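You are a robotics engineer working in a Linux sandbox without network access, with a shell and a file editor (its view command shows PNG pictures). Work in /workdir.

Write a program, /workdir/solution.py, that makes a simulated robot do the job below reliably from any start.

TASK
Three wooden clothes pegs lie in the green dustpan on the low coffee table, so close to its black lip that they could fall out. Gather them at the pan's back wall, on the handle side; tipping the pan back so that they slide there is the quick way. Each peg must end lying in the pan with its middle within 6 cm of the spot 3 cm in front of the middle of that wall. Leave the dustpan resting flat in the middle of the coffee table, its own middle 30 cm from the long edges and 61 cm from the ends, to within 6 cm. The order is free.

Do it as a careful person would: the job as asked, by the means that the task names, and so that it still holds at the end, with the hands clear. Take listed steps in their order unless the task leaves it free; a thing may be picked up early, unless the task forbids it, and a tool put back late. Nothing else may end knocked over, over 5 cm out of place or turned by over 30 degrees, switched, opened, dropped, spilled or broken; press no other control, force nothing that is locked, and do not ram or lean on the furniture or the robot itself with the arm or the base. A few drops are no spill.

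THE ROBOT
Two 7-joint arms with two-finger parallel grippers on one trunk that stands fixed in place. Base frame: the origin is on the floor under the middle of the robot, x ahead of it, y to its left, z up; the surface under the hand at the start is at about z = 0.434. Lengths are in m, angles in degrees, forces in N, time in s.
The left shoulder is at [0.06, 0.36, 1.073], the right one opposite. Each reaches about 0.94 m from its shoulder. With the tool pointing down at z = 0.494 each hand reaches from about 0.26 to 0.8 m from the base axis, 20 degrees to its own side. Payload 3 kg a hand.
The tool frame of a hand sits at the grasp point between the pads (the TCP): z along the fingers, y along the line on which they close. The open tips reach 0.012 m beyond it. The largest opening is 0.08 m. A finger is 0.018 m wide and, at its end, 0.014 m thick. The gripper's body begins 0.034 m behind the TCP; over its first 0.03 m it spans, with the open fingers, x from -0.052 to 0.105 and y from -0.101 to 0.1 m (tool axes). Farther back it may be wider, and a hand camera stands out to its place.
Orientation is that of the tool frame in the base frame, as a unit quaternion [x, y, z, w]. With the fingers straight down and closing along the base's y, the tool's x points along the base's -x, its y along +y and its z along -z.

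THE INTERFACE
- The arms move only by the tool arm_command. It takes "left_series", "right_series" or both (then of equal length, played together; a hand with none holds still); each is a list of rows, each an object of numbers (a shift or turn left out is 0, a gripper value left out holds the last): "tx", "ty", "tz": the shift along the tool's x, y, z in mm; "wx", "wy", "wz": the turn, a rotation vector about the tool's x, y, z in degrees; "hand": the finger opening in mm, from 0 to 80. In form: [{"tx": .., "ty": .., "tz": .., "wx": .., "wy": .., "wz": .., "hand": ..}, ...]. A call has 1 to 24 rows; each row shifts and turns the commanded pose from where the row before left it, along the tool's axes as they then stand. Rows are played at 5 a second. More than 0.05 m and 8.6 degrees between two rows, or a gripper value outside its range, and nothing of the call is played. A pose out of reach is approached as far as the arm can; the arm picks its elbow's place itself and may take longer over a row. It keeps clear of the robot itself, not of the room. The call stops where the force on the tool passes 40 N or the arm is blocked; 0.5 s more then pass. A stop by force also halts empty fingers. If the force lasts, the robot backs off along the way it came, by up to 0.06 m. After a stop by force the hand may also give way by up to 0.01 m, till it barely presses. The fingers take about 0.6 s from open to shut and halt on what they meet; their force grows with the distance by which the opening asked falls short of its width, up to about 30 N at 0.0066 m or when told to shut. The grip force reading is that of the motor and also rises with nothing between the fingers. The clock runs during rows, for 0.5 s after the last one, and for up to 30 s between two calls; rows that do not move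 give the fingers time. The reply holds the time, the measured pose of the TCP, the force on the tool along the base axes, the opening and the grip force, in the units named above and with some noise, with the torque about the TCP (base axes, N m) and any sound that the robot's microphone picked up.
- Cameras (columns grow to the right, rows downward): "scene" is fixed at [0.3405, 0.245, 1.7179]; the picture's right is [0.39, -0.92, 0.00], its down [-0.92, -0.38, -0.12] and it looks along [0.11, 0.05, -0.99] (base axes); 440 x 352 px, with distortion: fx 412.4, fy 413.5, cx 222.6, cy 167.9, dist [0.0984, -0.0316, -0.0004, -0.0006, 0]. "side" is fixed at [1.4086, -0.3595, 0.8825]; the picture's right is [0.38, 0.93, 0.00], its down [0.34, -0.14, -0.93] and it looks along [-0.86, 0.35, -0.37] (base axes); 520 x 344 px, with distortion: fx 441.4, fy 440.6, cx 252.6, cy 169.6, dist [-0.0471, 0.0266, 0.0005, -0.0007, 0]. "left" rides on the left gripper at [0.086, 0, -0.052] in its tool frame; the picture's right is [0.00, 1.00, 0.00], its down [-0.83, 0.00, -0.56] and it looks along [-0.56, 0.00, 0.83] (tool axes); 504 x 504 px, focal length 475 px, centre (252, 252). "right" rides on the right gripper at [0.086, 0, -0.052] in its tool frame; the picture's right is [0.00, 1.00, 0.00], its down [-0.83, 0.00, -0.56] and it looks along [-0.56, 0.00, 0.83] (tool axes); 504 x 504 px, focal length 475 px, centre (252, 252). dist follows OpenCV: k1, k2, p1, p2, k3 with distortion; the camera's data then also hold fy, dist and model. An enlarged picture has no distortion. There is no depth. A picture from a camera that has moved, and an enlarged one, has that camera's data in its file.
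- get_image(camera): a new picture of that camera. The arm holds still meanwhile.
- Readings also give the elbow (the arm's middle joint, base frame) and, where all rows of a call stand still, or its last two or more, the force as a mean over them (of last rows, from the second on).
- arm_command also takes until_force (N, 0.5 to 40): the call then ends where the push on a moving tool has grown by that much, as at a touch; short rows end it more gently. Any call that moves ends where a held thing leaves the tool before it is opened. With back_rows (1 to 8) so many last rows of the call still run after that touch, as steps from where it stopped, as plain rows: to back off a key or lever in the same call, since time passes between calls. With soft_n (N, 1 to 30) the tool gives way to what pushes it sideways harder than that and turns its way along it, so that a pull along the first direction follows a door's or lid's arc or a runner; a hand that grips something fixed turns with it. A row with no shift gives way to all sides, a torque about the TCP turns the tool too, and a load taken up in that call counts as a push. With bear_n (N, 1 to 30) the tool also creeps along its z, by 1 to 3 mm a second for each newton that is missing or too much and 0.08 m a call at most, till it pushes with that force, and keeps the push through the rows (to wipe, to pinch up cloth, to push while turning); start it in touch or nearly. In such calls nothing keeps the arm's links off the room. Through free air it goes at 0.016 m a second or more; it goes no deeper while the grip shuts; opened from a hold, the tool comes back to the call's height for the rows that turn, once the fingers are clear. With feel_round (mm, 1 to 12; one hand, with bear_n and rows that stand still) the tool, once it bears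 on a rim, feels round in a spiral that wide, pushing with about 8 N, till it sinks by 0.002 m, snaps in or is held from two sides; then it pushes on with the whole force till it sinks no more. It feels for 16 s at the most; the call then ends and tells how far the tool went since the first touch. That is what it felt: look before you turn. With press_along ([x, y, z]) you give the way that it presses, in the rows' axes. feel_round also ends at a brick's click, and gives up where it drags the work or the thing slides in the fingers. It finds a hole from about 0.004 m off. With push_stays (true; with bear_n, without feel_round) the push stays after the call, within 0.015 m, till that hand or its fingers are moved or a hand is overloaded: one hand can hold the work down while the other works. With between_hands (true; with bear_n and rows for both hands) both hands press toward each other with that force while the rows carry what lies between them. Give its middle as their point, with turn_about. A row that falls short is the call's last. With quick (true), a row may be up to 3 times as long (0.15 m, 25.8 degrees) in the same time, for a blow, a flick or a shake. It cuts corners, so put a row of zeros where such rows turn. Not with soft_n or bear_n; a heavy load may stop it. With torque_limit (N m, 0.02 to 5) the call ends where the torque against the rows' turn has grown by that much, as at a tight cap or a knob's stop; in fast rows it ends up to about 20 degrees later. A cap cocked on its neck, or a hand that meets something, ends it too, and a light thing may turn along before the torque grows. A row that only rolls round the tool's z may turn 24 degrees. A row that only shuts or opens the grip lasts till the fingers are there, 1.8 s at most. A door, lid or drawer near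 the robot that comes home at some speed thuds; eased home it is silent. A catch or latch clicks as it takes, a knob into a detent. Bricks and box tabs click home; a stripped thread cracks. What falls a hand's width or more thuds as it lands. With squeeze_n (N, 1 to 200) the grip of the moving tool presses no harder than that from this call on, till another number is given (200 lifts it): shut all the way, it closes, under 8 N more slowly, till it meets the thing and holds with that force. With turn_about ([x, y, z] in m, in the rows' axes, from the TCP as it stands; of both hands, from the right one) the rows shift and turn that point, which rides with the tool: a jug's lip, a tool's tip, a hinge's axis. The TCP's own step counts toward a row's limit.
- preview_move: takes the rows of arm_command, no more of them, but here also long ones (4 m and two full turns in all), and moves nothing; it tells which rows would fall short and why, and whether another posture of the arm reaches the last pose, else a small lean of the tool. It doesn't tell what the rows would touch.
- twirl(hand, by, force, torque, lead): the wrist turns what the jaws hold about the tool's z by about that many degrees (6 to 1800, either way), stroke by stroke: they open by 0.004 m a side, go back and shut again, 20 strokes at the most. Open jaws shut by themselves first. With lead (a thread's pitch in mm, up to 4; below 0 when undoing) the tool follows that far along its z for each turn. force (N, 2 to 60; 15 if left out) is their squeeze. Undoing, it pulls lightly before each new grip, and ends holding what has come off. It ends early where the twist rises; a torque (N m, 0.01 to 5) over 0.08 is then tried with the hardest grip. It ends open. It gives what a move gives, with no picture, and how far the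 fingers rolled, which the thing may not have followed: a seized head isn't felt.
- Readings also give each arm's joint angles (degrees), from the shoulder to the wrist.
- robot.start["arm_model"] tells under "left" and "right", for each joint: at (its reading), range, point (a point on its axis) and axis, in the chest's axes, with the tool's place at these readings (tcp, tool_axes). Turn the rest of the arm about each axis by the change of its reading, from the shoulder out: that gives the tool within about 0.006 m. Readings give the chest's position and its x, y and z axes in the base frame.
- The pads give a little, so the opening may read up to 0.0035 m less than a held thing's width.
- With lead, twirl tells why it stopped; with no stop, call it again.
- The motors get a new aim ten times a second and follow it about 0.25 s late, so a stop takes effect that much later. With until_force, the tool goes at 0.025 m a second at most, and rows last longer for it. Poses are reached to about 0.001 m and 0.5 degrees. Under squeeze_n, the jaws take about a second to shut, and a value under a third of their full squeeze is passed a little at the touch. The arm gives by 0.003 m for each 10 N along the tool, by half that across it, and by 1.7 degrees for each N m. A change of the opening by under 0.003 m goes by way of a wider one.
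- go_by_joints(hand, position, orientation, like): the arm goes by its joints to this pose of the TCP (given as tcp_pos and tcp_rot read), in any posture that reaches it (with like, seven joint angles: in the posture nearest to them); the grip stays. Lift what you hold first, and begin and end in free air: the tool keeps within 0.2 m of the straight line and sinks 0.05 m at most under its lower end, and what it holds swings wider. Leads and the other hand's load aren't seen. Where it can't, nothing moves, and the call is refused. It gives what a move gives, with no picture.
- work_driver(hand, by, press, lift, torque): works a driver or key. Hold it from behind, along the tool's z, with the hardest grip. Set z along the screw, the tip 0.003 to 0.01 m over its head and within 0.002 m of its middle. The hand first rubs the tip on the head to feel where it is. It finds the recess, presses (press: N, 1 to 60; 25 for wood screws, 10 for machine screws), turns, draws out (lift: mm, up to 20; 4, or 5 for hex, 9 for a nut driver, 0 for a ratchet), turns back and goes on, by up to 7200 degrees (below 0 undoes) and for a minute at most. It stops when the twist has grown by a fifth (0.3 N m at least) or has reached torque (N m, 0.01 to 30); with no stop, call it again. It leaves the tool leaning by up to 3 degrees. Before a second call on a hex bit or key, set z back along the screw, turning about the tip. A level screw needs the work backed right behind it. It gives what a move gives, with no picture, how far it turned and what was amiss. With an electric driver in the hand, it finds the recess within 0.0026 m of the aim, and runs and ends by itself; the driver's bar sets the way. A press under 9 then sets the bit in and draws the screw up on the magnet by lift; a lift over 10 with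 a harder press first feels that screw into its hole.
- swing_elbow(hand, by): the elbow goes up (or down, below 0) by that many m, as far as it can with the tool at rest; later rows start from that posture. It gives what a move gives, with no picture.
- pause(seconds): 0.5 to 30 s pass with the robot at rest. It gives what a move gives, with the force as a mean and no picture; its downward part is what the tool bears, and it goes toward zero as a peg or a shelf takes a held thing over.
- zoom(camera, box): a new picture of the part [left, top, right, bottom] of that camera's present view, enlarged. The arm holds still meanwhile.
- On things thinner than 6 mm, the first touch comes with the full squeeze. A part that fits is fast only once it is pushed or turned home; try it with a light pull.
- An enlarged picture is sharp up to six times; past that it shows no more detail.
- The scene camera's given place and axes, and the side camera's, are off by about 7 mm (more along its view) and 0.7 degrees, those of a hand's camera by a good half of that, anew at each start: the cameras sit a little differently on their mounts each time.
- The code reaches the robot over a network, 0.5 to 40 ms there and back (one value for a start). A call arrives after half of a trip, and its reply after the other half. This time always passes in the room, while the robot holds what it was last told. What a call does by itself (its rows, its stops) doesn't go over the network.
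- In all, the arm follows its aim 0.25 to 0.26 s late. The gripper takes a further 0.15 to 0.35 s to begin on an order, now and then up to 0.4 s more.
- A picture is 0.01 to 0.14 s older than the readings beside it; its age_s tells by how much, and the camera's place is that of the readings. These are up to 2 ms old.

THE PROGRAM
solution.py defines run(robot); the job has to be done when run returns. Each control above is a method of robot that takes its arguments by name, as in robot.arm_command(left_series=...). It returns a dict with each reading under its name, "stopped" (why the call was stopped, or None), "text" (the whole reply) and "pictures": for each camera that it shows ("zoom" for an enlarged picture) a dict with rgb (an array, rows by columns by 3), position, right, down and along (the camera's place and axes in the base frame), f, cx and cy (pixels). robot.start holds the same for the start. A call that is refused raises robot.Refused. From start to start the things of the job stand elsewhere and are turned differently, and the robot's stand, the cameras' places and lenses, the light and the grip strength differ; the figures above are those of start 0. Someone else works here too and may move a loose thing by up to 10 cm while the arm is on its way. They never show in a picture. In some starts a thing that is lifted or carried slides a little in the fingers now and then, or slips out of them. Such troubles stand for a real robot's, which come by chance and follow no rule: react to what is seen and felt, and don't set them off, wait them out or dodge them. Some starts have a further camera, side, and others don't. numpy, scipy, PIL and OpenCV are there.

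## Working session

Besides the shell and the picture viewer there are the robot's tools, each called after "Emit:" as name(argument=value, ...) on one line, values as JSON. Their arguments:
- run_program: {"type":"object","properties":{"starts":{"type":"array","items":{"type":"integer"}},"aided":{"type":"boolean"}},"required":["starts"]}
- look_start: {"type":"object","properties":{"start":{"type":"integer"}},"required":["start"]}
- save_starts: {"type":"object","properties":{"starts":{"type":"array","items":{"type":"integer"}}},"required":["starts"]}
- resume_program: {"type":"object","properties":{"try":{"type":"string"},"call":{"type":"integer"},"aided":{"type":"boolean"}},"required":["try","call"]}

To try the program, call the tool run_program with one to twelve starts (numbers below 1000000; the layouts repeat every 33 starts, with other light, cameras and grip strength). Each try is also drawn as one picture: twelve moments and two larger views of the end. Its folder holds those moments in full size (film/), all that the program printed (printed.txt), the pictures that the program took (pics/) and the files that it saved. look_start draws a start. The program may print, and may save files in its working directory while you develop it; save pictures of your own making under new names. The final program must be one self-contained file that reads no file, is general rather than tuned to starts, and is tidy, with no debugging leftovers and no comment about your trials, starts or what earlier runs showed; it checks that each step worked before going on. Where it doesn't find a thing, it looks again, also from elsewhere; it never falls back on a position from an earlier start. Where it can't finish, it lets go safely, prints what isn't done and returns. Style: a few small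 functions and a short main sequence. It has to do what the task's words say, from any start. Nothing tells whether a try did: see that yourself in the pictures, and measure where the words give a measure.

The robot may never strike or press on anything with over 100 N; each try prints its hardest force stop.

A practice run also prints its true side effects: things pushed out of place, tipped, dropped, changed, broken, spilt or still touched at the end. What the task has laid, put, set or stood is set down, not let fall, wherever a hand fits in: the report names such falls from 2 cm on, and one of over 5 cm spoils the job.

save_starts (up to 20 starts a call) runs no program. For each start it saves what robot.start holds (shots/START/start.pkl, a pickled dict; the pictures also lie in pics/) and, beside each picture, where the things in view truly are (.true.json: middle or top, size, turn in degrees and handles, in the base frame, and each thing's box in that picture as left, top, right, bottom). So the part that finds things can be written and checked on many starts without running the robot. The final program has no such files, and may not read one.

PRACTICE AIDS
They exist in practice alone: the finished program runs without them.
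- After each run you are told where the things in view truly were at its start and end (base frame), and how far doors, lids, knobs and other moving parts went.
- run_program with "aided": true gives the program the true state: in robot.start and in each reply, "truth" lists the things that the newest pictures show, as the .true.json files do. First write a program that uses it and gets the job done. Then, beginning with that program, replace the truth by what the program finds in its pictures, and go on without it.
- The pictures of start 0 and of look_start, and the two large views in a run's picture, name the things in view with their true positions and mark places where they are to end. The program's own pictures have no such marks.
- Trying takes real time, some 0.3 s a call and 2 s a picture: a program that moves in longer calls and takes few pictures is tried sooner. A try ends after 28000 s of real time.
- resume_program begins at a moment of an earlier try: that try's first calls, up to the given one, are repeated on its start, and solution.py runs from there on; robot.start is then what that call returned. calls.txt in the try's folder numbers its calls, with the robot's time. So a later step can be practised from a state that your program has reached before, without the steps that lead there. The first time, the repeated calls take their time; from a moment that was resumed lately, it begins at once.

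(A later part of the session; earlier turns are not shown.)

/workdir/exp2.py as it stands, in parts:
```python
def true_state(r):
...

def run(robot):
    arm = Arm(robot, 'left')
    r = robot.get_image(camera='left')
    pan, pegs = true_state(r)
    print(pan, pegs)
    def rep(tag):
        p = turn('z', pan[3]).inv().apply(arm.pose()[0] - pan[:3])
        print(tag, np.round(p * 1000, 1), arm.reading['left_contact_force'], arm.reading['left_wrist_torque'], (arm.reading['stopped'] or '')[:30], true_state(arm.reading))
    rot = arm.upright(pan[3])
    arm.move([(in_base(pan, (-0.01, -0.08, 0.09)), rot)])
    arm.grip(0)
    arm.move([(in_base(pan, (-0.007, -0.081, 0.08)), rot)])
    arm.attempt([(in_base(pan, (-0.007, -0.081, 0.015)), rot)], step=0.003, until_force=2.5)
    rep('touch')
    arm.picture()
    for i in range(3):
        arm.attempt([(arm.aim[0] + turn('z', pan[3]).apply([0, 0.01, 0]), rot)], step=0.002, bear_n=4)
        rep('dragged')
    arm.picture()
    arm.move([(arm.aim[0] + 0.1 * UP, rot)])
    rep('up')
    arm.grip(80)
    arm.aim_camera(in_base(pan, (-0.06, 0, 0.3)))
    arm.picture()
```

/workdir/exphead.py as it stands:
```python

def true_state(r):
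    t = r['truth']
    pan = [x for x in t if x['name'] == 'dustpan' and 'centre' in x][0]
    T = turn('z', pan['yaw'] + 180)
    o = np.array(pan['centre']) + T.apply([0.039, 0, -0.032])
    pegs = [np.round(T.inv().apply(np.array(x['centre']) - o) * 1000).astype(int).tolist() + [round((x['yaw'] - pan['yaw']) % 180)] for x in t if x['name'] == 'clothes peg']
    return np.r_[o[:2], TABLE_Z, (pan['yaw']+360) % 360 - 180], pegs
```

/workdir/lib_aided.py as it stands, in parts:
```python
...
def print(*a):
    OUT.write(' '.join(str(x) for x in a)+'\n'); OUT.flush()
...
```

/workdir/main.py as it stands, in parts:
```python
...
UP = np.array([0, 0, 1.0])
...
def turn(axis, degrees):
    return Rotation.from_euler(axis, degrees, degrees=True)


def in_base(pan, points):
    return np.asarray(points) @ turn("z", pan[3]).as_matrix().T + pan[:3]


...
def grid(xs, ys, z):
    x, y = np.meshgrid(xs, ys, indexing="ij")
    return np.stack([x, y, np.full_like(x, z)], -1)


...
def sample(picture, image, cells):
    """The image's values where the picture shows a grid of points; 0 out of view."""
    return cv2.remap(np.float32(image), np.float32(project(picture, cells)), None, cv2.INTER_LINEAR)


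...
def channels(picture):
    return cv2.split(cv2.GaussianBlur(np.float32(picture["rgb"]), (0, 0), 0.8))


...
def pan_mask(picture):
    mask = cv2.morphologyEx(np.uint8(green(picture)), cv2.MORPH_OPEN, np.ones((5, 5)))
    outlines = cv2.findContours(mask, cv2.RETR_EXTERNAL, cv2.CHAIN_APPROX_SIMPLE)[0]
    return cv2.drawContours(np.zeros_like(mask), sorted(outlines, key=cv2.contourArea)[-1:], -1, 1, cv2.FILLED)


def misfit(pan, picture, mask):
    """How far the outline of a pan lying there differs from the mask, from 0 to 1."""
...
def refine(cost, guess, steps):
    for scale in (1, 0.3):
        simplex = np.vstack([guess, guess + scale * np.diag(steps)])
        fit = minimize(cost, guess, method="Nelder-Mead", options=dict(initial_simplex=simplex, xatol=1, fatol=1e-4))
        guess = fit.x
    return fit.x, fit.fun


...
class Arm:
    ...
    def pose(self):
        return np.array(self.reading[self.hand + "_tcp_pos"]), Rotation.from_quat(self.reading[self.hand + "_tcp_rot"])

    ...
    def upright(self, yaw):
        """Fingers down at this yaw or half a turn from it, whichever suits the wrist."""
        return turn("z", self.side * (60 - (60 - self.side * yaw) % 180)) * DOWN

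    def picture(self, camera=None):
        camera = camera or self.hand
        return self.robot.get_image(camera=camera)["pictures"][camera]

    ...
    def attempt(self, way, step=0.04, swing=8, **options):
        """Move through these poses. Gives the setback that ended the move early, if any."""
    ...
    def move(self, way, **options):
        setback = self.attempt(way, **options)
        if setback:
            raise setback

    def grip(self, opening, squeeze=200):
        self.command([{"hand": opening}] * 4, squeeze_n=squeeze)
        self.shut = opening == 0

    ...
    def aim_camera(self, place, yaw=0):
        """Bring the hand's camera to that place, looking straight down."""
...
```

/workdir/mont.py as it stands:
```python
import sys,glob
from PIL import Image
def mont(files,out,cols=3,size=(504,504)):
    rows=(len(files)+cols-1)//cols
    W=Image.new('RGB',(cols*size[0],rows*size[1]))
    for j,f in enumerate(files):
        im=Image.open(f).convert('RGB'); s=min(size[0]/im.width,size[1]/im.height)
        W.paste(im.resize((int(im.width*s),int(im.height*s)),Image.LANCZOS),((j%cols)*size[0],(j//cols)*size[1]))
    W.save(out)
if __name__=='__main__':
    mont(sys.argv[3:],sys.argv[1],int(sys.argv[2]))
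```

```bash
cd /workdir && python3 mont.py /tmp/m1.png 3 $(ls runs/016_start41/pics/*left.png | tail -3)
```

```text
(no output)
```

View /tmp/m1.png

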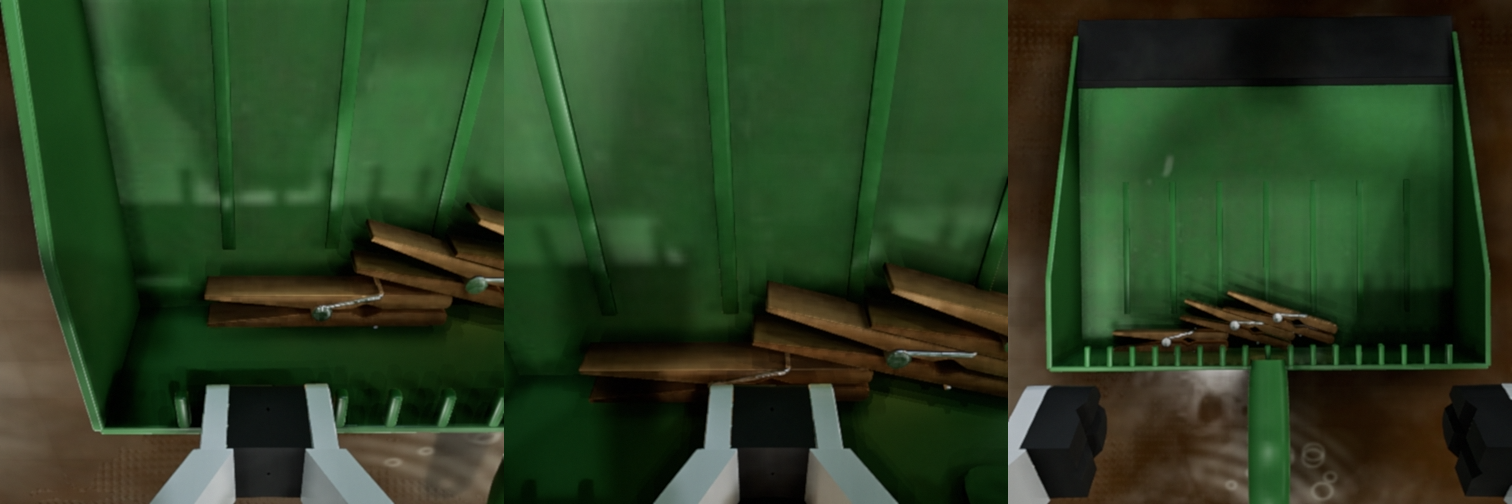

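```bash
cd /workdir && python3 - <<'E'
head=open('exphead.py').read()
open('exp2.py','w').write(head+'''
def run(robot):
    arm = Arm(robot, 'left')
    r = robot.get_image(camera='left')
    pan, pegs = true_state(r)
    print(pan, pegs)
    def rep(tag):
        p = turn('z', pan[3]).inv().apply(arm.pose()[0] - pan[:3])
        print(tag, np.round(p * 1000, 1), arm.reading['left_contact_force'], (arm.reading['stopped'] or '')[:10], true_state(arm.reading))
    rot = arm.upright(pan[3])
    arm.move([(in_base(pan, (-0.01, -0.08, 0.09)), rot)])
    arm.grip(0)
    arm.move([(in_base(pan, (-0.016, -0.083, 0.08)), rot)])
    arm.move([(in_base(pan, (-0.016, -0.083, 0.035)), rot)], step=0.01)
    arm.attempt([(in_base(pan, (0.0, -0.083, 0.035)), rot)], step=0.002, until_force=1.5)
    rep('wall')
    arm.attempt([(arm.aim[0] - 0.02 * UP, rot)], step=0.003, until_force=2.5)
    rep('touch')
    arm.picture()
    for i in range(3):
        arm.attempt([(arm.aim[0] + turn('z', pan[3]).apply([0, 0.01, 0]), rot)], step=0.002, bear_n=4)
        rep('dragged')
    arm.picture()
    arm.move([(arm.aim[0] + 0.1 * UP, rot)])
    rep('up')
    arm.grip(80)
    arm.aim_camera(in_base(pan, (-0.06, 0, 0.3)))
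    arm.picture()
''')
E
cat main.py exp2.py > solution.py
```

```text
(no output)
```

Emit:
resume_program(try="013_start41", call=74, aided=true)

```text
start 41: the program ran to its end; ended at 153 s after 16 calls; force stops 0; side effects: none; picture: runs/017_start41/film.png
truly, at the start (base frame, m): clothes peg middle [0.491, -0.2, 0.443], turned 88.0 degrees; dustpan top [0.545, -0.15, 0.439], turned 180.0 degrees; clothes peg middle [0.478, -0.141, 0.443], turned 90.0 degrees; clothes peg middle [0.491, -0.1, 0.443], turned 92.0 degrees; dustpan middle [0.583, -0.15, 0.466], turned 180.0 degrees; coffee table top [0.448, 0.091, 0.434], turned 87.0 degrees
truly, at the end (base frame, m): clothes peg middle [0.487, 0.085, 0.442], turned 70.0 degrees; dustpan top [0.43, 0.094, 0.439], turned -178.0 degrees; clothes peg middle [0.483, 0.109, 0.442], turned 70.0 degrees; clothes peg middle [0.505, 0.062, 0.442], turned 92.0 degrees; dustpan middle [0.468, 0.096, 0.466], turned -178.0 degrees; coffee table top [0.448, 0.091, 0.434], turned 87.0 degrees
[0.499 0.095 0.434 0.   ] [[-13, -18, 8, 73], [-18, 8, 8, 72], [-3, -61, 8, 90]]
wall [  0.5 -82.7  36.3] [0.5, -0.6, 0.4] stopped in (array([0.50497624, 0.09636108, 0.434     , 2.        ]), [[-13, -19, 8, 73], [-18, 8, 8, 72], [-3, -61, 8, 90]])
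touch [  0.7 -83.   25.4] [-0.3, -1.5, -0.5] stopped in (array([0.50497624, 0.09536108, 0.434     , 2.        ]), [[-13, -18, 8, 73], [-17, 8, 8, 72], [-3, -60, 8, 90]])
dragged [  1.6 -73.8  25.2] [-0.9, -1.6, 6.1]  (array([0.50597624, 0.09636108, 0.434     , 2.        ]), [[-15, -17, 8, 71], [-19, 8, 8, 70], [-3, -54, 8, 90]])
dragged [  1.4 -63.9  25.3] [-0.7, -0.5, 3.9]  (array([0.50597624, 0.09636108, 0.434     , 2.        ]), [[-17, -15, 8, 69], [-20, 10, 8, 68], [-3, -45, 8, 90]])
dragged [  1.7 -53.3  25.2] [-1.1, -1.9, 5.0]  (array([0.50697624, 0.09736108, 0.434     , 2.        ]), [[-20, -12, 8, 68], [-24, 11, 8, 68], [-3, -35, 8, 90]])
up [  1.1 -53.4 125.3] [0.2, -0.1, 0.7]  (array([0.50697624, 0.09736108, 0.434     , 2.        ]), [[-20, -12, 8, 68], [-24, 12, 8, 68], [-3, -35, 8, 90]])
```

```bash
cd /workdir && cat > mkdata.py <<'E'
import re,glob,ast,json,pickle,numpy as np,os
from PIL import Image
def load(f):
    j=json.load(open(f[:-4]+'.json'))
    p={k:(np.array(v) if isinstance(v,list) else v) for k,v in j.items()}
    p['rgb']=np.array(Image.open(f).convert('RGB')); return p
if __name__=='__main__':
    out=[]
    for f in sorted(glob.glob('runs/*/trace.txt')):
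        d=os.path.dirname(f)
        pics=[p for p in sorted(glob.glob(d+'/pics/*.png')) if not os.path.basename(p).startswith('000')]
        st=None;i=0
        for l in open(f):
            m=re.search(r'pan (\[[^\]]*\]) (\S+) tilt (\S+) (\[\[.*?\]\])',l)
            if m: st=np.r_[ast.literal_eval(m.group(1)),float(m.group(2))],np.array(ast.literal_eval(m.group(4)))
            if ' get_image ' in l or ' zoom ' in l:
                if i>=len(pics): break
                p=pics[i];i+=1
                if st is None or 'scene' in p or 'zoom' in p or 'side' in p: continue
                j=json.load(open(p[:-4]+'.json'))
                if j['along'][2]<-0.99 and j['position'][2]<0.434+0.45: out.append((p,st[0],st[1]))
    # drop repeats
    seen=set();keep=[]
    for p,pan,pegs in out:
        j=json.load(open(p[:-4]+'.json'))
        key=(p.split('/')[1],tuple(np.round(np.array(j['position'])/0.03)),tuple(np.round(j['right'],0)),tuple(np.round(pegs[:,:2].ravel()/8)))
        if key not in seen: seen.add(key);keep.append((p,pan,pegs))
    pickle.dump(keep,open('data.pkl','wb')); print(len(out),len(keep),len({p.split('/')[1].split('_')[1] for p,_,_ in keep}))
E
python3 mkdata.py; cat runs/013_start41/pics/066_left.json; ls runs | head -30 | tr '\n' ' '; nproc
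```

```text
528 379 28
{"position": [0.3883, 0.0936, 0.8551], "right": [-0.0019, 1.0, 0.0031], "down": [1.0, 0.0018, 0.0071], "along": [0.0071, 0.0031, -1.0], "f": 474.6, "cx": 252.0, "cy": 252.0, "age_s": 0.097}003_start0 004_start0 005_start1 005_start13 005_start2 005_start4 006_start4 007_start4 008_start0 008_start13 008_start2 008_start23 008_start24 008_start3 008_start31 008_start5 008_start7 008_start9 009_start1 010_start0 010_start13 010_start2 010_start24 011_start33 011_start34 011_start35 011_start36 011_start37 011_start40 011_start43 2
```

```bash
cd /workdir && cat > prep.py <<'E'
import pickle, numpy as np, cv2, main as M
from mkdata import load
data=pickle.load(open('data.pkl','rb'))
out=[]
for p,tpan,pegs in data:
    pic=load(p)
    mask=M.pan_mask(pic)
    pan,err=M.refine(lambda x:M.misfit(x,pic,mask),np.array(tpan,float),[0.01,0.01,0.01,3])
    out.append((p,pan,err,pegs))
pickle.dump(out,open('data2.pkl','wb'))
E
python3 prep.py; cat > stats.py <<'E'
import pickle, numpy as np, cv2, main as M, collections
from mkdata import load
data=pickle.load(open('data2.pkl','rb'))
cells=M.grid(np.arange(-0.28,0.003,0.002),np.arange(-0.2,0.2,0.002),0.013)
res=collections.defaultdict(list)
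for p,pan,err,pegs in data:
    if err>0.06: continue
    pic=load(p)
    r,g,b=[M.sample(pic,c,M.in_base(pan,cells)) for c in M.channels(pic)]
    pm=np.zeros(r.shape,bool);near=pm.copy()
    for u,v,h,yaw in pegs:
        d=(cells[...,:2]-np.array([u,v])/1000)@M.turn('z',yaw).as_matrix()[:2,:2]
        pm|=(abs(d[...,0])<0.034)&(abs(d[...,1])<0.005); near|=(abs(d[...,0])<0.042)&(abs(d[...,1])<0.012)
    floor=(cells[...,0]>-0.158)&(abs(cells[...,1])<0.11)&~near
    table=(cells[...,0]<-0.21)&(r>0)
    sel=pm&(r>np.percentile(r[pm],50))
    q=lambda a,m,k:np.percentile(a[m],k)
    res[p.split('/')[1].split('_')[1]].append([q(r,sel,50),q((r-g)/(g+10),sel,20),q((r-b)/(r+10),sel,20),q((r-g)/(g+10),floor,99.5),q((r-b)/(r+10),floor,99.5),q(r,floor,99.5),q(r,table,50),q((r-g)/(g+10),table,50)])
np.set_printoptions(precision=2,suppress=True,linewidth=200)
for k,v in res.items():
    v=np.array(v); print(k,len(v),'peg r',v[:,0].min().round(),v[:,0].max().round(),'rg',v[:,1].min().round(2),'rb',v[:,2].min().round(2),'| floor rg',v[:,3].max().round(2),'rb',v[:,4].max().round(2),'r',v[:,5].max().round(),'| table r',v[:,6].max().round(),'rg',v[:,7].min().round(2))
E
python3 stats.py
```

```text
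start0 10 peg r 88.0 166.0 rg 0.06 rb 0.15 | floor rg -0.12 rb 0.11 r 130.0 | table r 30.0 rg 0.45
start13 10 peg r 179.0 236.0 rg 0.09 rb 0.3 | floor rg -0.06 rb 0.2 r 206.0 | table r 72.0 rg 0.41
start2 5 peg r 134.0 185.0 rg 0.15 rb 0.28 | floor rg -0.08 rb 0.16 r 166.0 | table r 50.0 rg 0.44
start24 10 peg r 96.0 168.0 rg 0.13 rb 0.25 | floor rg -0.12 rb 0.2 r 144.0 | table r 30.0 rg 0.49
start33 10 peg r 86.0 170.0 rg 0.12 rb 0.25 | floor rg -0.09 rb 0.15 r 139.0 | table r 36.0 rg 0.54
start34 8 peg r 91.0 187.0 rg 0.05 rb 0.16 | floor rg -0.14 rb 0.06 r 149.0 | table r 35.0 rg 0.42
start35 8 peg r 91.0 159.0 rg 0.05 rb 0.21 | floor rg -0.14 rb 0.12 r 132.0 | table r 31.0 rg 0.26
start36 10 peg r 105.0 189.0 rg 0.09 rb 0.21 | floor rg -0.12 rb 0.13 r 149.0 | table r 32.0 rg 0.48
start37 10 peg r 76.0 183.0 rg 0.05 rb 0.17 | floor rg -0.13 rb 0.12 r 150.0 | table r 32.0 rg 0.45
start40 20 peg r 121.0 193.0 rg 0.07 rb 0.17 | floor rg -0.12 rb 0.01 r 167.0 | table r 36.0 rg 0.13
start43 10 peg r 98.0 185.0 rg 0.11 rb 0.23 | floor rg -0.12 rb 0.13 r 146.0 | table r 50.0 rg 0.03
start46 22 peg r 170.0 237.0 rg 0.06 rb 0.23 | floor rg -0.08 rb 0.1 r 189.0 | table r 77.0 rg 0.31
start56 20 peg r 162.0 236.0 rg 0.02 rb 0.15 | floor rg -0.15 rb -0.04 r 186.0 | table r 78.0 rg 0.22
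start57 20 peg r 98.0 200.0 rg 0.17 rb 0.33 | floor rg -0.09 rb 0.24 r 154.0 | table r 41.0 rg 0.58
start61 10 peg r 181.0 247.0 rg 0.06 rb 0.23 | floor rg -0.1 rb 0.02 r 205.0 | table r 80.0 rg 0.32
start64 10 peg r 84.0 174.0 rg 0.06 rb 0.17 | floor rg -0.12 rb 0.13 r 134.0 | table r 30.0 rg 0.49
start38 11 peg r 86.0 181.0 rg 0.14 rb 0.29 | floor rg -0.1 rb 0.16 r 141.0 | table r 37.0 rg 0.49
start39 12 peg r 92.0 180.0 rg 0.06 rb 0.15 | floor rg -0.13 rb 0.04 r 151.0 | table r 35.0 rg 0.32
start41 12 peg r 83.0 190.0 rg 0.06 rb 0.13 | floor rg -0.1 rb 0.08 r 155.0 | table r 39.0 rg 0.42
start42 12 peg r 72.0 194.0 rg 0.12 rb 0.24 | floor rg -0.1 rb 0.12 r 155.0 | table r 42.0 rg 0.46
start44 14 peg r 63.0 168.0 rg 0.04 rb 0.18 | floor rg -0.14 rb 0.13 r 159.0 | table r 33.0 rg 0.46
start45 10 peg r 96.0 170.0 rg 0.14 rb 0.32 | floor rg -0.16 rb 0.01 r 147.0 | table r 35.0 rg 0.39
start47 13 peg r 63.0 168.0 rg 0.1 rb 0.21 | floor rg -0.12 rb 0.05 r 137.0 | table r 27.0 rg 0.41
start48 12 peg r 80.0 184.0 rg 0.09 rb 0.15 | floor rg -0.11 rb 0.07 r 147.0 | table r 32.0 rg 0.39
start49 11 peg r 86.0 173.0 rg 0.04 rb 0.11 | floor rg -0.16 rb 0.03 r 129.0 | table r 31.0 rg 0.34
start50 13 peg r 96.0 158.0 rg 0.19 rb 0.37 | floor rg -0.11 rb 0.12 r 129.0 | table r 26.0 rg 0.45
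start73 16 peg r 101.0 172.0 rg 0.08 rb 0.18 | floor rg -0.1 rb 0.03 r 138.0 | table r 42.0 rg 0.21
start79 9 peg r 163.0 235.0 rg -0.1 rb 0.03 | floor rg -0.1 rb 0.1 r 194.0 | table r 84.0 rg 0.1
```

```bash
cd /workdir && cat > det.py <<'E'
import pickle, numpy as np, cv2, main as M, collections, sys
from mkdata import load
from PIL import Image
data=pickle.load(open('data2.pkl','rb'))
size=0.002
cells=M.grid(np.arange(-0.28,0.003,size),np.arange(-0.19,0.191,size),0.013)
def contrast(pic,pan,c=40,k=11):
    r,g,b=M.channels(pic)
    f=np.log(M.sample(pic,np.maximum(3*r-g-b,0),M.in_base(pan,cells))+c)
    return cv2.morphologyEx(f,cv2.MORPH_TOPHAT,np.ones((k,k)))
if __name__=='__main__':
    rng=np.random.default_rng(1)
    good=[d for d in data if d[2]<0.06]
    pick=[d for d in good if 'start79' in d[0]][:4]+[good[i] for i in rng.choice(len(good),36,replace=False)]
    tiles=[np.clip(contrast(load(p),pan)*200,0,255).astype(np.uint8) for p,pan,_,_ in pick]
    tiles=[np.dstack([t,t,np.where(t>80,0,t)]) for t in tiles]
    Image.fromarray(np.vstack([np.hstack(tiles[i:i+8]) for i in range(0,40,8)])).save('/tmp/m1.png')
E
python3 det.py
```

```text
(no output)
```

View /tmp/m1.png

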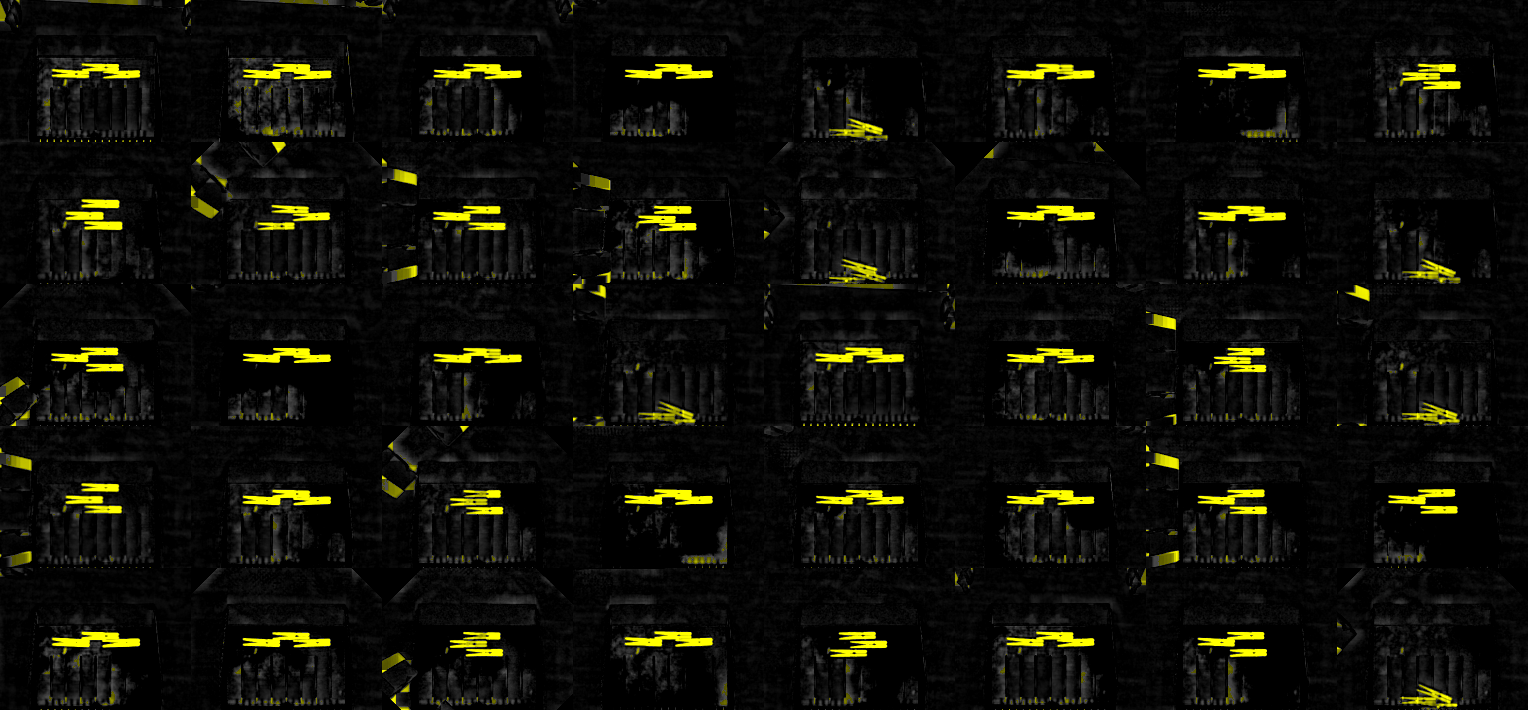

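```bash
cd /workdir && cat > det2.py <<'E'
import pickle, numpy as np, cv2, main as M, collections, sys, itertools, os, time
from mkdata import load
data=[d for d in pickle.load(open('data2.pkl','rb')) if d[2]<0.06]
size=0.002
cells=M.grid(np.arange(-0.26,0.003,size),np.arange(-0.12,0.121,size),0.013)
if not os.path.exists('rect.pkl'):
    R=[]
    for p,pan,err,pegs in data:
        pic=load(p); R.append([M.sample(pic,c,M.in_base(pan,cells)) for c in M.channels(pic)])
    pickle.dump(R,open('rect.pkl','wb'))
R=pickle.load(open('rect.pkl','rb'))
# pixel level separation
def masks(pegs):
    pm=np.zeros(cells.shape[:2],bool);near=pm.copy();each=[]
    for u,v,h,yaw in pegs:
        d=(cells[...,:2]-np.array([u,v])/1000)@M.turn('z',yaw).as_matrix()[:2,:2]
        each.append((abs(d[...,0])<0.036)&(abs(d[...,1])<0.00675)); near|=(abs(d[...,0])<0.042)&(abs(d[...,1])<0.012)
    return each,near
MS=[masks(d[3]) for d in data]
def th(f,k): return cv2.morphologyEx(np.float32(f),cv2.MORPH_TOPHAT,np.ones((k,k)))
feats={
 '3r-g-b c40 k11':lambda r,g,b:th(np.log(np.maximum(3*r-g-b,0)+40),11),
 '3r-g-b c80 k11':lambda r,g,b:th(np.log(np.maximum(3*r-g-b,0)+80),11),
 '3r-g-b c80 k15':lambda r,g,b:th(np.log(np.maximum(3*r-g-b,0)+80),15),
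 '2r-g c40 k13':lambda r,g,b:th(np.log(np.maximum(2*r-g,0)+40),13),
 '2r-g-.5b c40 k13':lambda r,g,b:th(np.log(np.maximum(2*r-g-0.5*b,0)+40),13),
 'r-.7g c20 k13':lambda r,g,b:th(np.log(np.maximum(r-0.7*g,0)+20),13),
 'r-.75g c15 k13':lambda r,g,b:th(np.log(np.maximum(r-0.75*g,0)+15),13),
 'r-.6g-.2b c20 k13':lambda r,g,b:th(np.log(np.maximum(r-0.6*g-0.2*b,0)+20),13),
}
for name,f in feats.items():
    T=[f(*x) for x in R]
    for t in (0.2,0.3,0.4,0.5,0.6):
        fill=np.array([min((a[e]>t).sum()/243 for e in m[0]) for a,m in zip(T,MS)])
        fat=np.array([(a[m[1]]>t).sum()/729 for a,m in zip(T,MS)])
        fp=np.array([((a>t)&~m[1]&(abs(cells[...,1])<0.11)).sum() for a,m in zip(T,MS)])
        print(f'{name:20s} {t} fill min {fill.min():.2f} p2 {np.percentile(fill,2):.2f} med {np.median(fill):.2f} | fat med {np.median(fat):.2f} max {fat.max():.2f} | fp med {np.median(fp):.0f} p98 {np.percentile(fp,98):.0f} max {fp.max()}')
E
python3 det2.py
```

```text
3r-g-b c40 k11       0.2 fill min 0.44 p2 0.56 med 0.88 | fat med 1.16 max 1.43 | fp med 732 p98 1952 max 2182
3r-g-b c40 k11       0.3 fill min 0.36 p2 0.44 med 0.86 | fat med 1.12 max 1.35 | fp med 234 p98 961 max 1319
3r-g-b c40 k11       0.4 fill min 0.29 p2 0.34 med 0.83 | fat med 1.07 max 1.32 | fp med 87 p98 553 max 886
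3r-g-b c40 k11       0.5 fill min 0.19 p2 0.28 med 0.81 | fat med 1.03 max 1.28 | fp med 32 p98 243 max 507
3r-g-b c40 k11       0.6 fill min 0.13 p2 0.22 med 0.79 | fat med 1.00 max 1.22 | fp med 10 p98 112 max 335
3r-g-b c80 k11       0.2 fill min 0.35 p2 0.43 med 0.85 | fat med 1.10 max 1.33 | fp med 214 p98 948 max 1229
3r-g-b c80 k11       0.3 fill min 0.19 p2 0.29 med 0.81 | fat med 1.04 max 1.27 | fp med 46 p98 514 max 814
3r-g-b c80 k11       0.4 fill min 0.16 p2 0.21 med 0.78 | fat med 0.98 max 1.19 | fp med 10 p98 180 max 491
3r-g-b c80 k11       0.5 fill min 0.05 p2 0.14 med 0.76 | fat med 0.93 max 1.14 | fp med 0 p98 35 max 281
3r-g-b c80 k11       0.6 fill min 0.00 p2 0.05 med 0.72 | fat med 0.88 max 1.09 | fp med 0 p98 17 max 116
3r-g-b c80 k15       0.2 fill min 0.37 p2 0.47 med 0.87 | fat med 1.15 max 1.42 | fp med 2290 p98 4487 max 4954
3r-g-b c80 k15       0.3 fill min 0.27 p2 0.32 med 0.83 | fat med 1.08 max 1.31 | fp med 1148 p98 3163 max 3714
3r-g-b c80 k15       0.4 fill min 0.16 p2 0.26 med 0.80 | fat med 1.02 max 1.22 | fp med 413 p98 1883 max 2247
3r-g-b c80 k15       0.5 fill min 0.10 p2 0.19 med 0.77 | fat med 0.97 max 1.16 | fp med 93 p98 1036 max 1189
3r-g-b c80 k15       0.6 fill min 0.02 p2 0.10 med 0.74 | fat med 0.91 max 1.12 | fp med 1 p98 477 max 563
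2r-g c40 k13         0.2 fill min 0.42 p2 0.53 med 0.87 | fat med 1.16 max 1.41 | fp med 1988 p98 4065 max 4372
2r-g c40 k13         0.3 fill min 0.33 p2 0.39 med 0.84 | fat med 1.09 max 1.29 | fp med 614 p98 2277 max 2610
2r-g c40 k13         0.4 fill min 0.26 p2 0.30 med 0.81 | fat med 1.03 max 1.22 | fp med 186 p98 1070 max 1407
2r-g c40 k13         0.5 fill min 0.17 p2 0.23 med 0.79 | fat med 0.98 max 1.19 | fp med 56 p98 486 max 745
2r-g c40 k13         0.6 fill min 0.14 p2 0.18 med 0.76 | fat med 0.93 max 1.13 | fp med 12 p98 341 max 447
2r-g-.5b c40 k13     0.2 fill min 0.42 p2 0.53 med 0.86 | fat med 1.12 max 1.41 | fp med 976 p98 2932 max 3399
2r-g-.5b c40 k13     0.3 fill min 0.31 p2 0.38 med 0.83 | fat med 1.06 max 1.33 | fp med 348 p98 1907 max 2379
2r-g-.5b c40 k13     0.4 fill min 0.21 p2 0.32 med 0.81 | fat med 1.02 max 1.27 | fp med 91 p98 1015 max 1276
2r-g-.5b c40 k13     0.5 fill min 0.14 p2 0.23 med 0.79 | fat med 0.98 max 1.18 | fp med 12 p98 517 max 743
2r-g-.5b c40 k13     0.6 fill min 0.06 p2 0.17 med 0.77 | fat med 0.94 max 1.11 | fp med 0 p98 335 max 499
r-.7g c20 k13        0.2 fill min 0.39 p2 0.50 med 0.84 | fat med 1.08 max 1.40 | fp med 1054 p98 3067 max 3472
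r-.7g c20 k13        0.3 fill min 0.29 p2 0.39 med 0.82 | fat med 1.03 max 1.33 | fp med 517 p98 2268 max 2757
r-.7g c20 k13        0.4 fill min 0.17 p2 0.31 med 0.79 | fat med 0.99 max 1.27 | fp med 194 p98 1645 max 1949
r-.7g c20 k13        0.5 fill min 0.13 p2 0.22 med 0.77 | fat med 0.95 max 1.20 | fp med 50 p98 945 max 1260
r-.7g c20 k13        0.6 fill min 0.04 p2 0.15 med 0.75 | fat med 0.91 max 1.10 | fp med 8 p98 353 max 489
r-.75g c15 k13       0.2 fill min 0.42 p2 0.55 med 0.84 | fat med 1.08 max 1.36 | fp med 826 p98 2880 max 3050
r-.75g c15 k13       0.3 fill min 0.35 p2 0.46 med 0.82 | fat med 1.03 max 1.31 | fp med 510 p98 2284 max 2672
r-.75g c15 k13       0.4 fill min 0.26 p2 0.37 med 0.80 | fat med 1.00 max 1.26 | fp med 252 p98 1573 max 2234
r-.75g c15 k13       0.5 fill min 0.16 p2 0.29 med 0.78 | fat med 0.96 max 1.21 | fp med 88 p98 1008 max 1447
r-.75g c15 k13       0.6 fill min 0.11 p2 0.21 med 0.76 | fat med 0.93 max 1.16 | fp med 16 p98 661 max 993
r-.6g-.2b c20 k13    0.2 fill min 0.40 p2 0.53 med 0.84 | fat med 1.07 max 1.39 | fp med 578 p98 2454 max 2785
r-.6g-.2b c20 k13    0.3 fill min 0.30 p2 0.42 med 0.81 | fat med 1.03 max 1.33 | fp med 196 p98 1535 max 1912
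r-.6g-.2b c20 k13    0.4 fill min 0.16 p2 0.30 med 0.79 | fat med 0.99 max 1.25 | fp med 29 p98 782 max 1192
r-.6g-.2b c20 k13    0.5 fill min 0.09 p2 0.22 med 0.77 | fat med 0.94 max 1.19 | fp med 0 p98 405 max 748
r-.6g-.2b c20 k13    0.6 fill min 0.02 p2 0.13 med 0.75 | fat med 0.90 max 1.11 | fp med 0 p98 293 max 445
```

```bash
cd /workdir && cat > det3.py <<'E'
exec(open('det2.py').read().split("feats={")[0])
rng=np.random.default_rng(0)
def aug(x):
    gain=np.exp(rng.normal(0,0.04,3))*np.exp(rng.normal(0,0.15))
    return [np.minimum(c*k,255) for c,k in zip(x,gain)]
R2=[aug(x) for x in R]
floor=(cells[...,0]>-0.163)&(abs(cells[...,1])<0.115)
def old(r,g,b): return (r-g+0.25*(r-b)-0.025*(r+g+6)>0)&floor
def w2(k,m): return lambda r,g,b:(r-g+k*(r-b)-m*(r+g+6)>0)&floor
def con(t,c=80,k=11): return lambda r,g,b:th(np.log(np.maximum(3*r-g-b,0)+c),k)>t
def both(f,h): return lambda *x:f(*x)|h(*x)
def topn(n,k,c):
    def f(r,g,b):
        s=np.where(floor,(r-g+k*(r-b))/(g+c),-9); return s>np.sort(s.ravel())[-n]
    return f
tests={'old':old,'old|con.5':both(old,con(.5)),'old|con.6':both(old,con(.6)),'old|con.7':both(old,con(.7)),
 'w(.25,0)|.6':both(w2(.25,0),con(.6)),'w(.25,-.02)|.6':both(w2(.25,-.02),con(.6)),'w(.5,0.02)|.6':both(w2(.5,0.02),con(.6)),'w(0,0)|.6':both(w2(0,0),con(.6)),'w(0,-.03)|.6':both(w2(0,-.03),con(.6)),
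 'top620':topn(620,.25,10),'top620 k.5':topn(620,.5,10),'top620 k0':topn(620,0,10)}
for name,f in tests.items():
    for tag,RR in (('raw',R),('aug',R2)):
        T=[f(*x) for x in RR]
        fill=np.array([min((a[e]).sum()/243 for e in m[0]) for a,m in zip(T,MS)])
        fat=np.array([(a[m[1]]).sum()/729 for a,m in zip(T,MS)])
        fp=np.array([(a&~m[1]&(abs(cells[...,1])<0.11)).sum() for a,m in zip(T,MS)])
        print(f'{name:16s} {tag} fill min {fill.min():.2f} p2 {np.percentile(fill,2):.2f} p10 {np.percentile(fill,10):.2f} med {np.median(fill):.2f} | fat med {np.median(fat):.2f} max {fat.max():.2f} | fp med {np.median(fp):.0f} p98 {np.percentile(fp,98):.0f} max {fp.max()}')
E
python3 det3.py
```

```text
old              raw fill min 0.00 p2 0.46 p10 0.69 med 0.80 | fat med 1.00 max 1.23 | fp med 0 p98 1 max 2
old              aug fill min 0.00 p2 0.22 p10 0.68 med 0.80 | fat med 1.00 max 1.27 | fp med 0 p98 2 max 138
old|con.5        raw fill min 0.52 p2 0.70 p10 0.76 med 0.83 | fat med 1.05 max 1.26 | fp med 0 p98 35 max 281
old|con.5        aug fill min 0.50 p2 0.71 p10 0.76 med 0.83 | fat med 1.05 max 1.27 | fp med 1 p98 83 max 286
old|con.6        raw fill min 0.51 p2 0.67 p10 0.74 med 0.82 | fat med 1.04 max 1.26 | fp med 0 p98 17 max 116
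old|con.6        aug fill min 0.49 p2 0.68 p10 0.74 med 0.83 | fat med 1.04 max 1.27 | fp med 0 p98 24 max 147
old|con.7        raw fill min 0.50 p2 0.66 p10 0.73 med 0.81 | fat med 1.03 max 1.26 | fp med 0 p98 4 max 17
old|con.7        aug fill min 0.43 p2 0.65 p10 0.72 med 0.82 | fat med 1.03 max 1.27 | fp med 0 p98 8 max 138
w(.25,0)|.6      raw fill min 0.53 p2 0.70 p10 0.76 med 0.83 | fat med 1.06 max 1.28 | fp med 0 p98 17 max 116
w(.25,0)|.6      aug fill min 0.52 p2 0.70 p10 0.76 med 0.84 | fat med 1.06 max 1.31 | fp med 0 p98 99 max 718
w(.25,-.02)|.6   raw fill min 0.56 p2 0.71 p10 0.77 med 0.84 | fat med 1.08 max 1.29 | fp med 0 p98 57 max 116
w(.25,-.02)|.6   aug fill min 0.54 p2 0.71 p10 0.77 med 0.84 | fat med 1.08 max 1.38 | fp med 0 p98 482 max 1461
w(.5,0.02)|.6    raw fill min 0.56 p2 0.72 p10 0.77 med 0.84 | fat med 1.07 max 1.30 | fp med 0 p98 17 max 116
w(.5,0.02)|.6    aug fill min 0.54 p2 0.71 p10 0.76 med 0.84 | fat med 1.07 max 1.35 | fp med 0 p98 80 max 690
w(0,0)|.6        raw fill min 0.48 p2 0.67 p10 0.74 med 0.81 | fat med 1.02 max 1.22 | fp med 0 p98 17 max 116
w(0,0)|.6        aug fill min 0.47 p2 0.66 p10 0.73 med 0.81 | fat med 1.02 max 1.24 | fp med 0 p98 44 max 226
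w(0,-.03)|.6     raw fill min 0.51 p2 0.68 p10 0.75 med 0.83 | fat med 1.05 max 1.25 | fp med 0 p98 21 max 116
w(0,-.03)|.6     aug fill min 0.50 p2 0.69 p10 0.75 med 0.83 | fat med 1.05 max 1.36 | fp med 0 p98 344 max 1114
top620           raw fill min 0.42 p2 0.60 p10 0.64 med 0.71 | fat med 0.85 max 0.85 | fp med 0 p98 0 max 0
top620           aug fill min 0.42 p2 0.60 p10 0.64 med 0.70 | fat med 0.85 max 0.85 | fp med 0 p98 0 max 3
top620 k.5       raw fill min 0.42 p2 0.60 p10 0.64 med 0.70 | fat med 0.85 max 0.85 | fp med 0 p98 0 max 0
top620 k.5       aug fill min 0.42 p2 0.59 p10 0.64 med 0.70 | fat med 0.85 max 0.85 | fp med 0 p98 0 max 0
top620 k0        raw fill min 0.41 p2 0.60 p10 0.65 med 0.71 | fat med 0.85 max 0.85 | fp med 0 p98 0 max 22
top620 k0        aug fill min 0.41 p2 0.59 p10 0.64 med 0.71 | fat med 0.85 max 0.85 | fp med 0 p98 1 max 21
```

```bash
cd /workdir && cat > det4.py <<'E'
import pickle, numpy as np, cv2, main as M, collections, sys, itertools, os, time
from mkdata import load
data=[d for d in pickle.load(open('data2.pkl','rb')) if d[2]<0.06]
size=0.002; area=M.PEG_LENGTH*M.PEG_WIDTH/size**2
cells=M.grid(np.arange(-0.204,0.003,size),np.arange(-0.114,0.115,size),0.013)
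def woodcells(pic,pan):
    r,g,b=M.channels(pic)
    warm=r-g+0.25*(r-b)-0.025*(r+g+6)>0
    light=cv2.morphologyEx(np.log(np.maximum(3*r-g-b,0)+80),cv2.MORPH_TOPHAT,np.ones((25,25)))>0.65
    at=M.in_base(pan,cells)
    return (M.sample(pic,light,at)>0.5)|(M.sample(pic,warm,at)>0.5)&(cells[...,0]>-0.163)
def solve(wood):
    bars,covers=[],[]
    for yaw in range(0,180,5):
        along,across=np.abs((wood[:,None]-wood)@M.turn('z',yaw).as_matrix()[:2,:2]).T
        cover=(along<M.PEG_LENGTH/2)&(across<M.PEG_WIDTH/2)
        filled=cover.sum(1)>0.45*area
        bars+=[(u,v,yaw) for u,v in wood[filled]]; covers+=list(cover[filled])
    covers=np.float32(covers); out=[]
    for n in (2,3):
        t=np.random.default_rng(0).integers(len(bars),size=(200,n))
        for _ in range(9):
            bare=1-covers[t[:,1:]].max(1); t=np.c_[t[:,1:],(bare@covers.T).argmax(1)]
        s=covers[t].max(1).sum(1); best=t[s.argmax()]; out.append(s.max()/area)
    own=(covers[best]@(covers[best].sum(0)==1)/area).min()
    return np.array([bars[i] for i in best]),out[1]-out[0],own
res=[]
rng=np.random.default_rng(0)
for i,(p,pan,err,pegs) in enumerate(data):
    if i%2!=int(sys.argv[1]): continue
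    w=cells[woodcells(load(p),pan)][:,:2]
    found,gain,own=solve(w)
    e=min(np.linalg.norm(found[list(q),:2]*1000-pegs[:,:2],axis=1).max() for q in itertools.permutations(range(3)))
    g2=o2=-1
    if i%6<2:
        k=rng.integers(3); ds=[]
        for u,v,h,yaw in pegs:
            d=np.abs((w-np.array([u,v])/1000)@M.turn('z',yaw).as_matrix()[:2,:2]); ds.append(np.hypot(np.maximum(d[:,0]-0.033,0),d[:,1]))
        _,g2,o2=solve(w[np.argmin(ds,0)!=k])
    res.append((p,e,gain,own,g2,o2,pegs[:,0].max()))
pickle.dump(res,open(f'/tmp/res{sys.argv[1]}.pkl','wb'))
E
cat > det4r.py <<'E'
import pickle,numpy as np
res=pickle.load(open('/tmp/res0.pkl','rb'))+pickle.load(open('/tmp/res1.pkl','rb'))
a=np.array([r[1:] for r in res]); np.set_printoptions(precision=2,suppress=True)
for tag,m in (('lip',a[:,5]<-50),('wall',a[:,5]>=-50)):
    b=a[m]; print(tag,len(b),'err',np.percentile(b[:,0],[50,90,100]),'gain',np.percentile(b[:,1],[0,5,50]),'own',np.percentile(b[:,2],[0,5,50]))
    c=b[b[:,3]>=0]; print('  two only: gain',np.percentile(c[:,3],[50,95,100]),'own',np.percentile(c[:,4],[50,95,100]))
for r in sorted(res,key=lambda r:-r[1])[:6]: print(r[0],np.array(r[1:]))
E
time (OMP_NUM_THREADS=1 python3 det4.py 0 & OMP_NUM_THREADS=1 python3 det4.py 1; wait); python3 det4r.py
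```

```text
lip 275 err [2.83 4.12 5.39] gain [0.56 0.79 0.91] own [0.57 0.81 0.92]
  two only: gain [0.14 0.24 0.42] own [0.3  0.56 0.62]
wall 63 err [3.   4.24 9.22] gain [0.64 0.68 0.79] own [0.73 0.76 0.85]
  two only: gain [0.16 0.27 0.31] own [0.46 0.55 0.57]
runs/013_start41/pics/120_left.png [ 9.22  0.77  0.82 -1.   -1.   -3.  ]
runs/011_start40/pics/102_left.png [ 7.62  0.69  0.79  0.1   0.51 -4.  ]
runs/013_start42/pics/108_left.png [ 7.28  0.69  0.79 -1.   -1.   -4.  ]
runs/011_start56/pics/009_left.png [   5.39    0.88    0.93   -1.     -1.   -131.  ]
runs/012_start56/pics/009_left.png [   5.39    0.87    0.92   -1.     -1.   -131.  ]
runs/013_start48/pics/029_left.png [   5.1     0.97    0.97   -1.     -1.   -130.  ]
real	5m30.112s
user	10m0.862s
sys	0m31.296s
```

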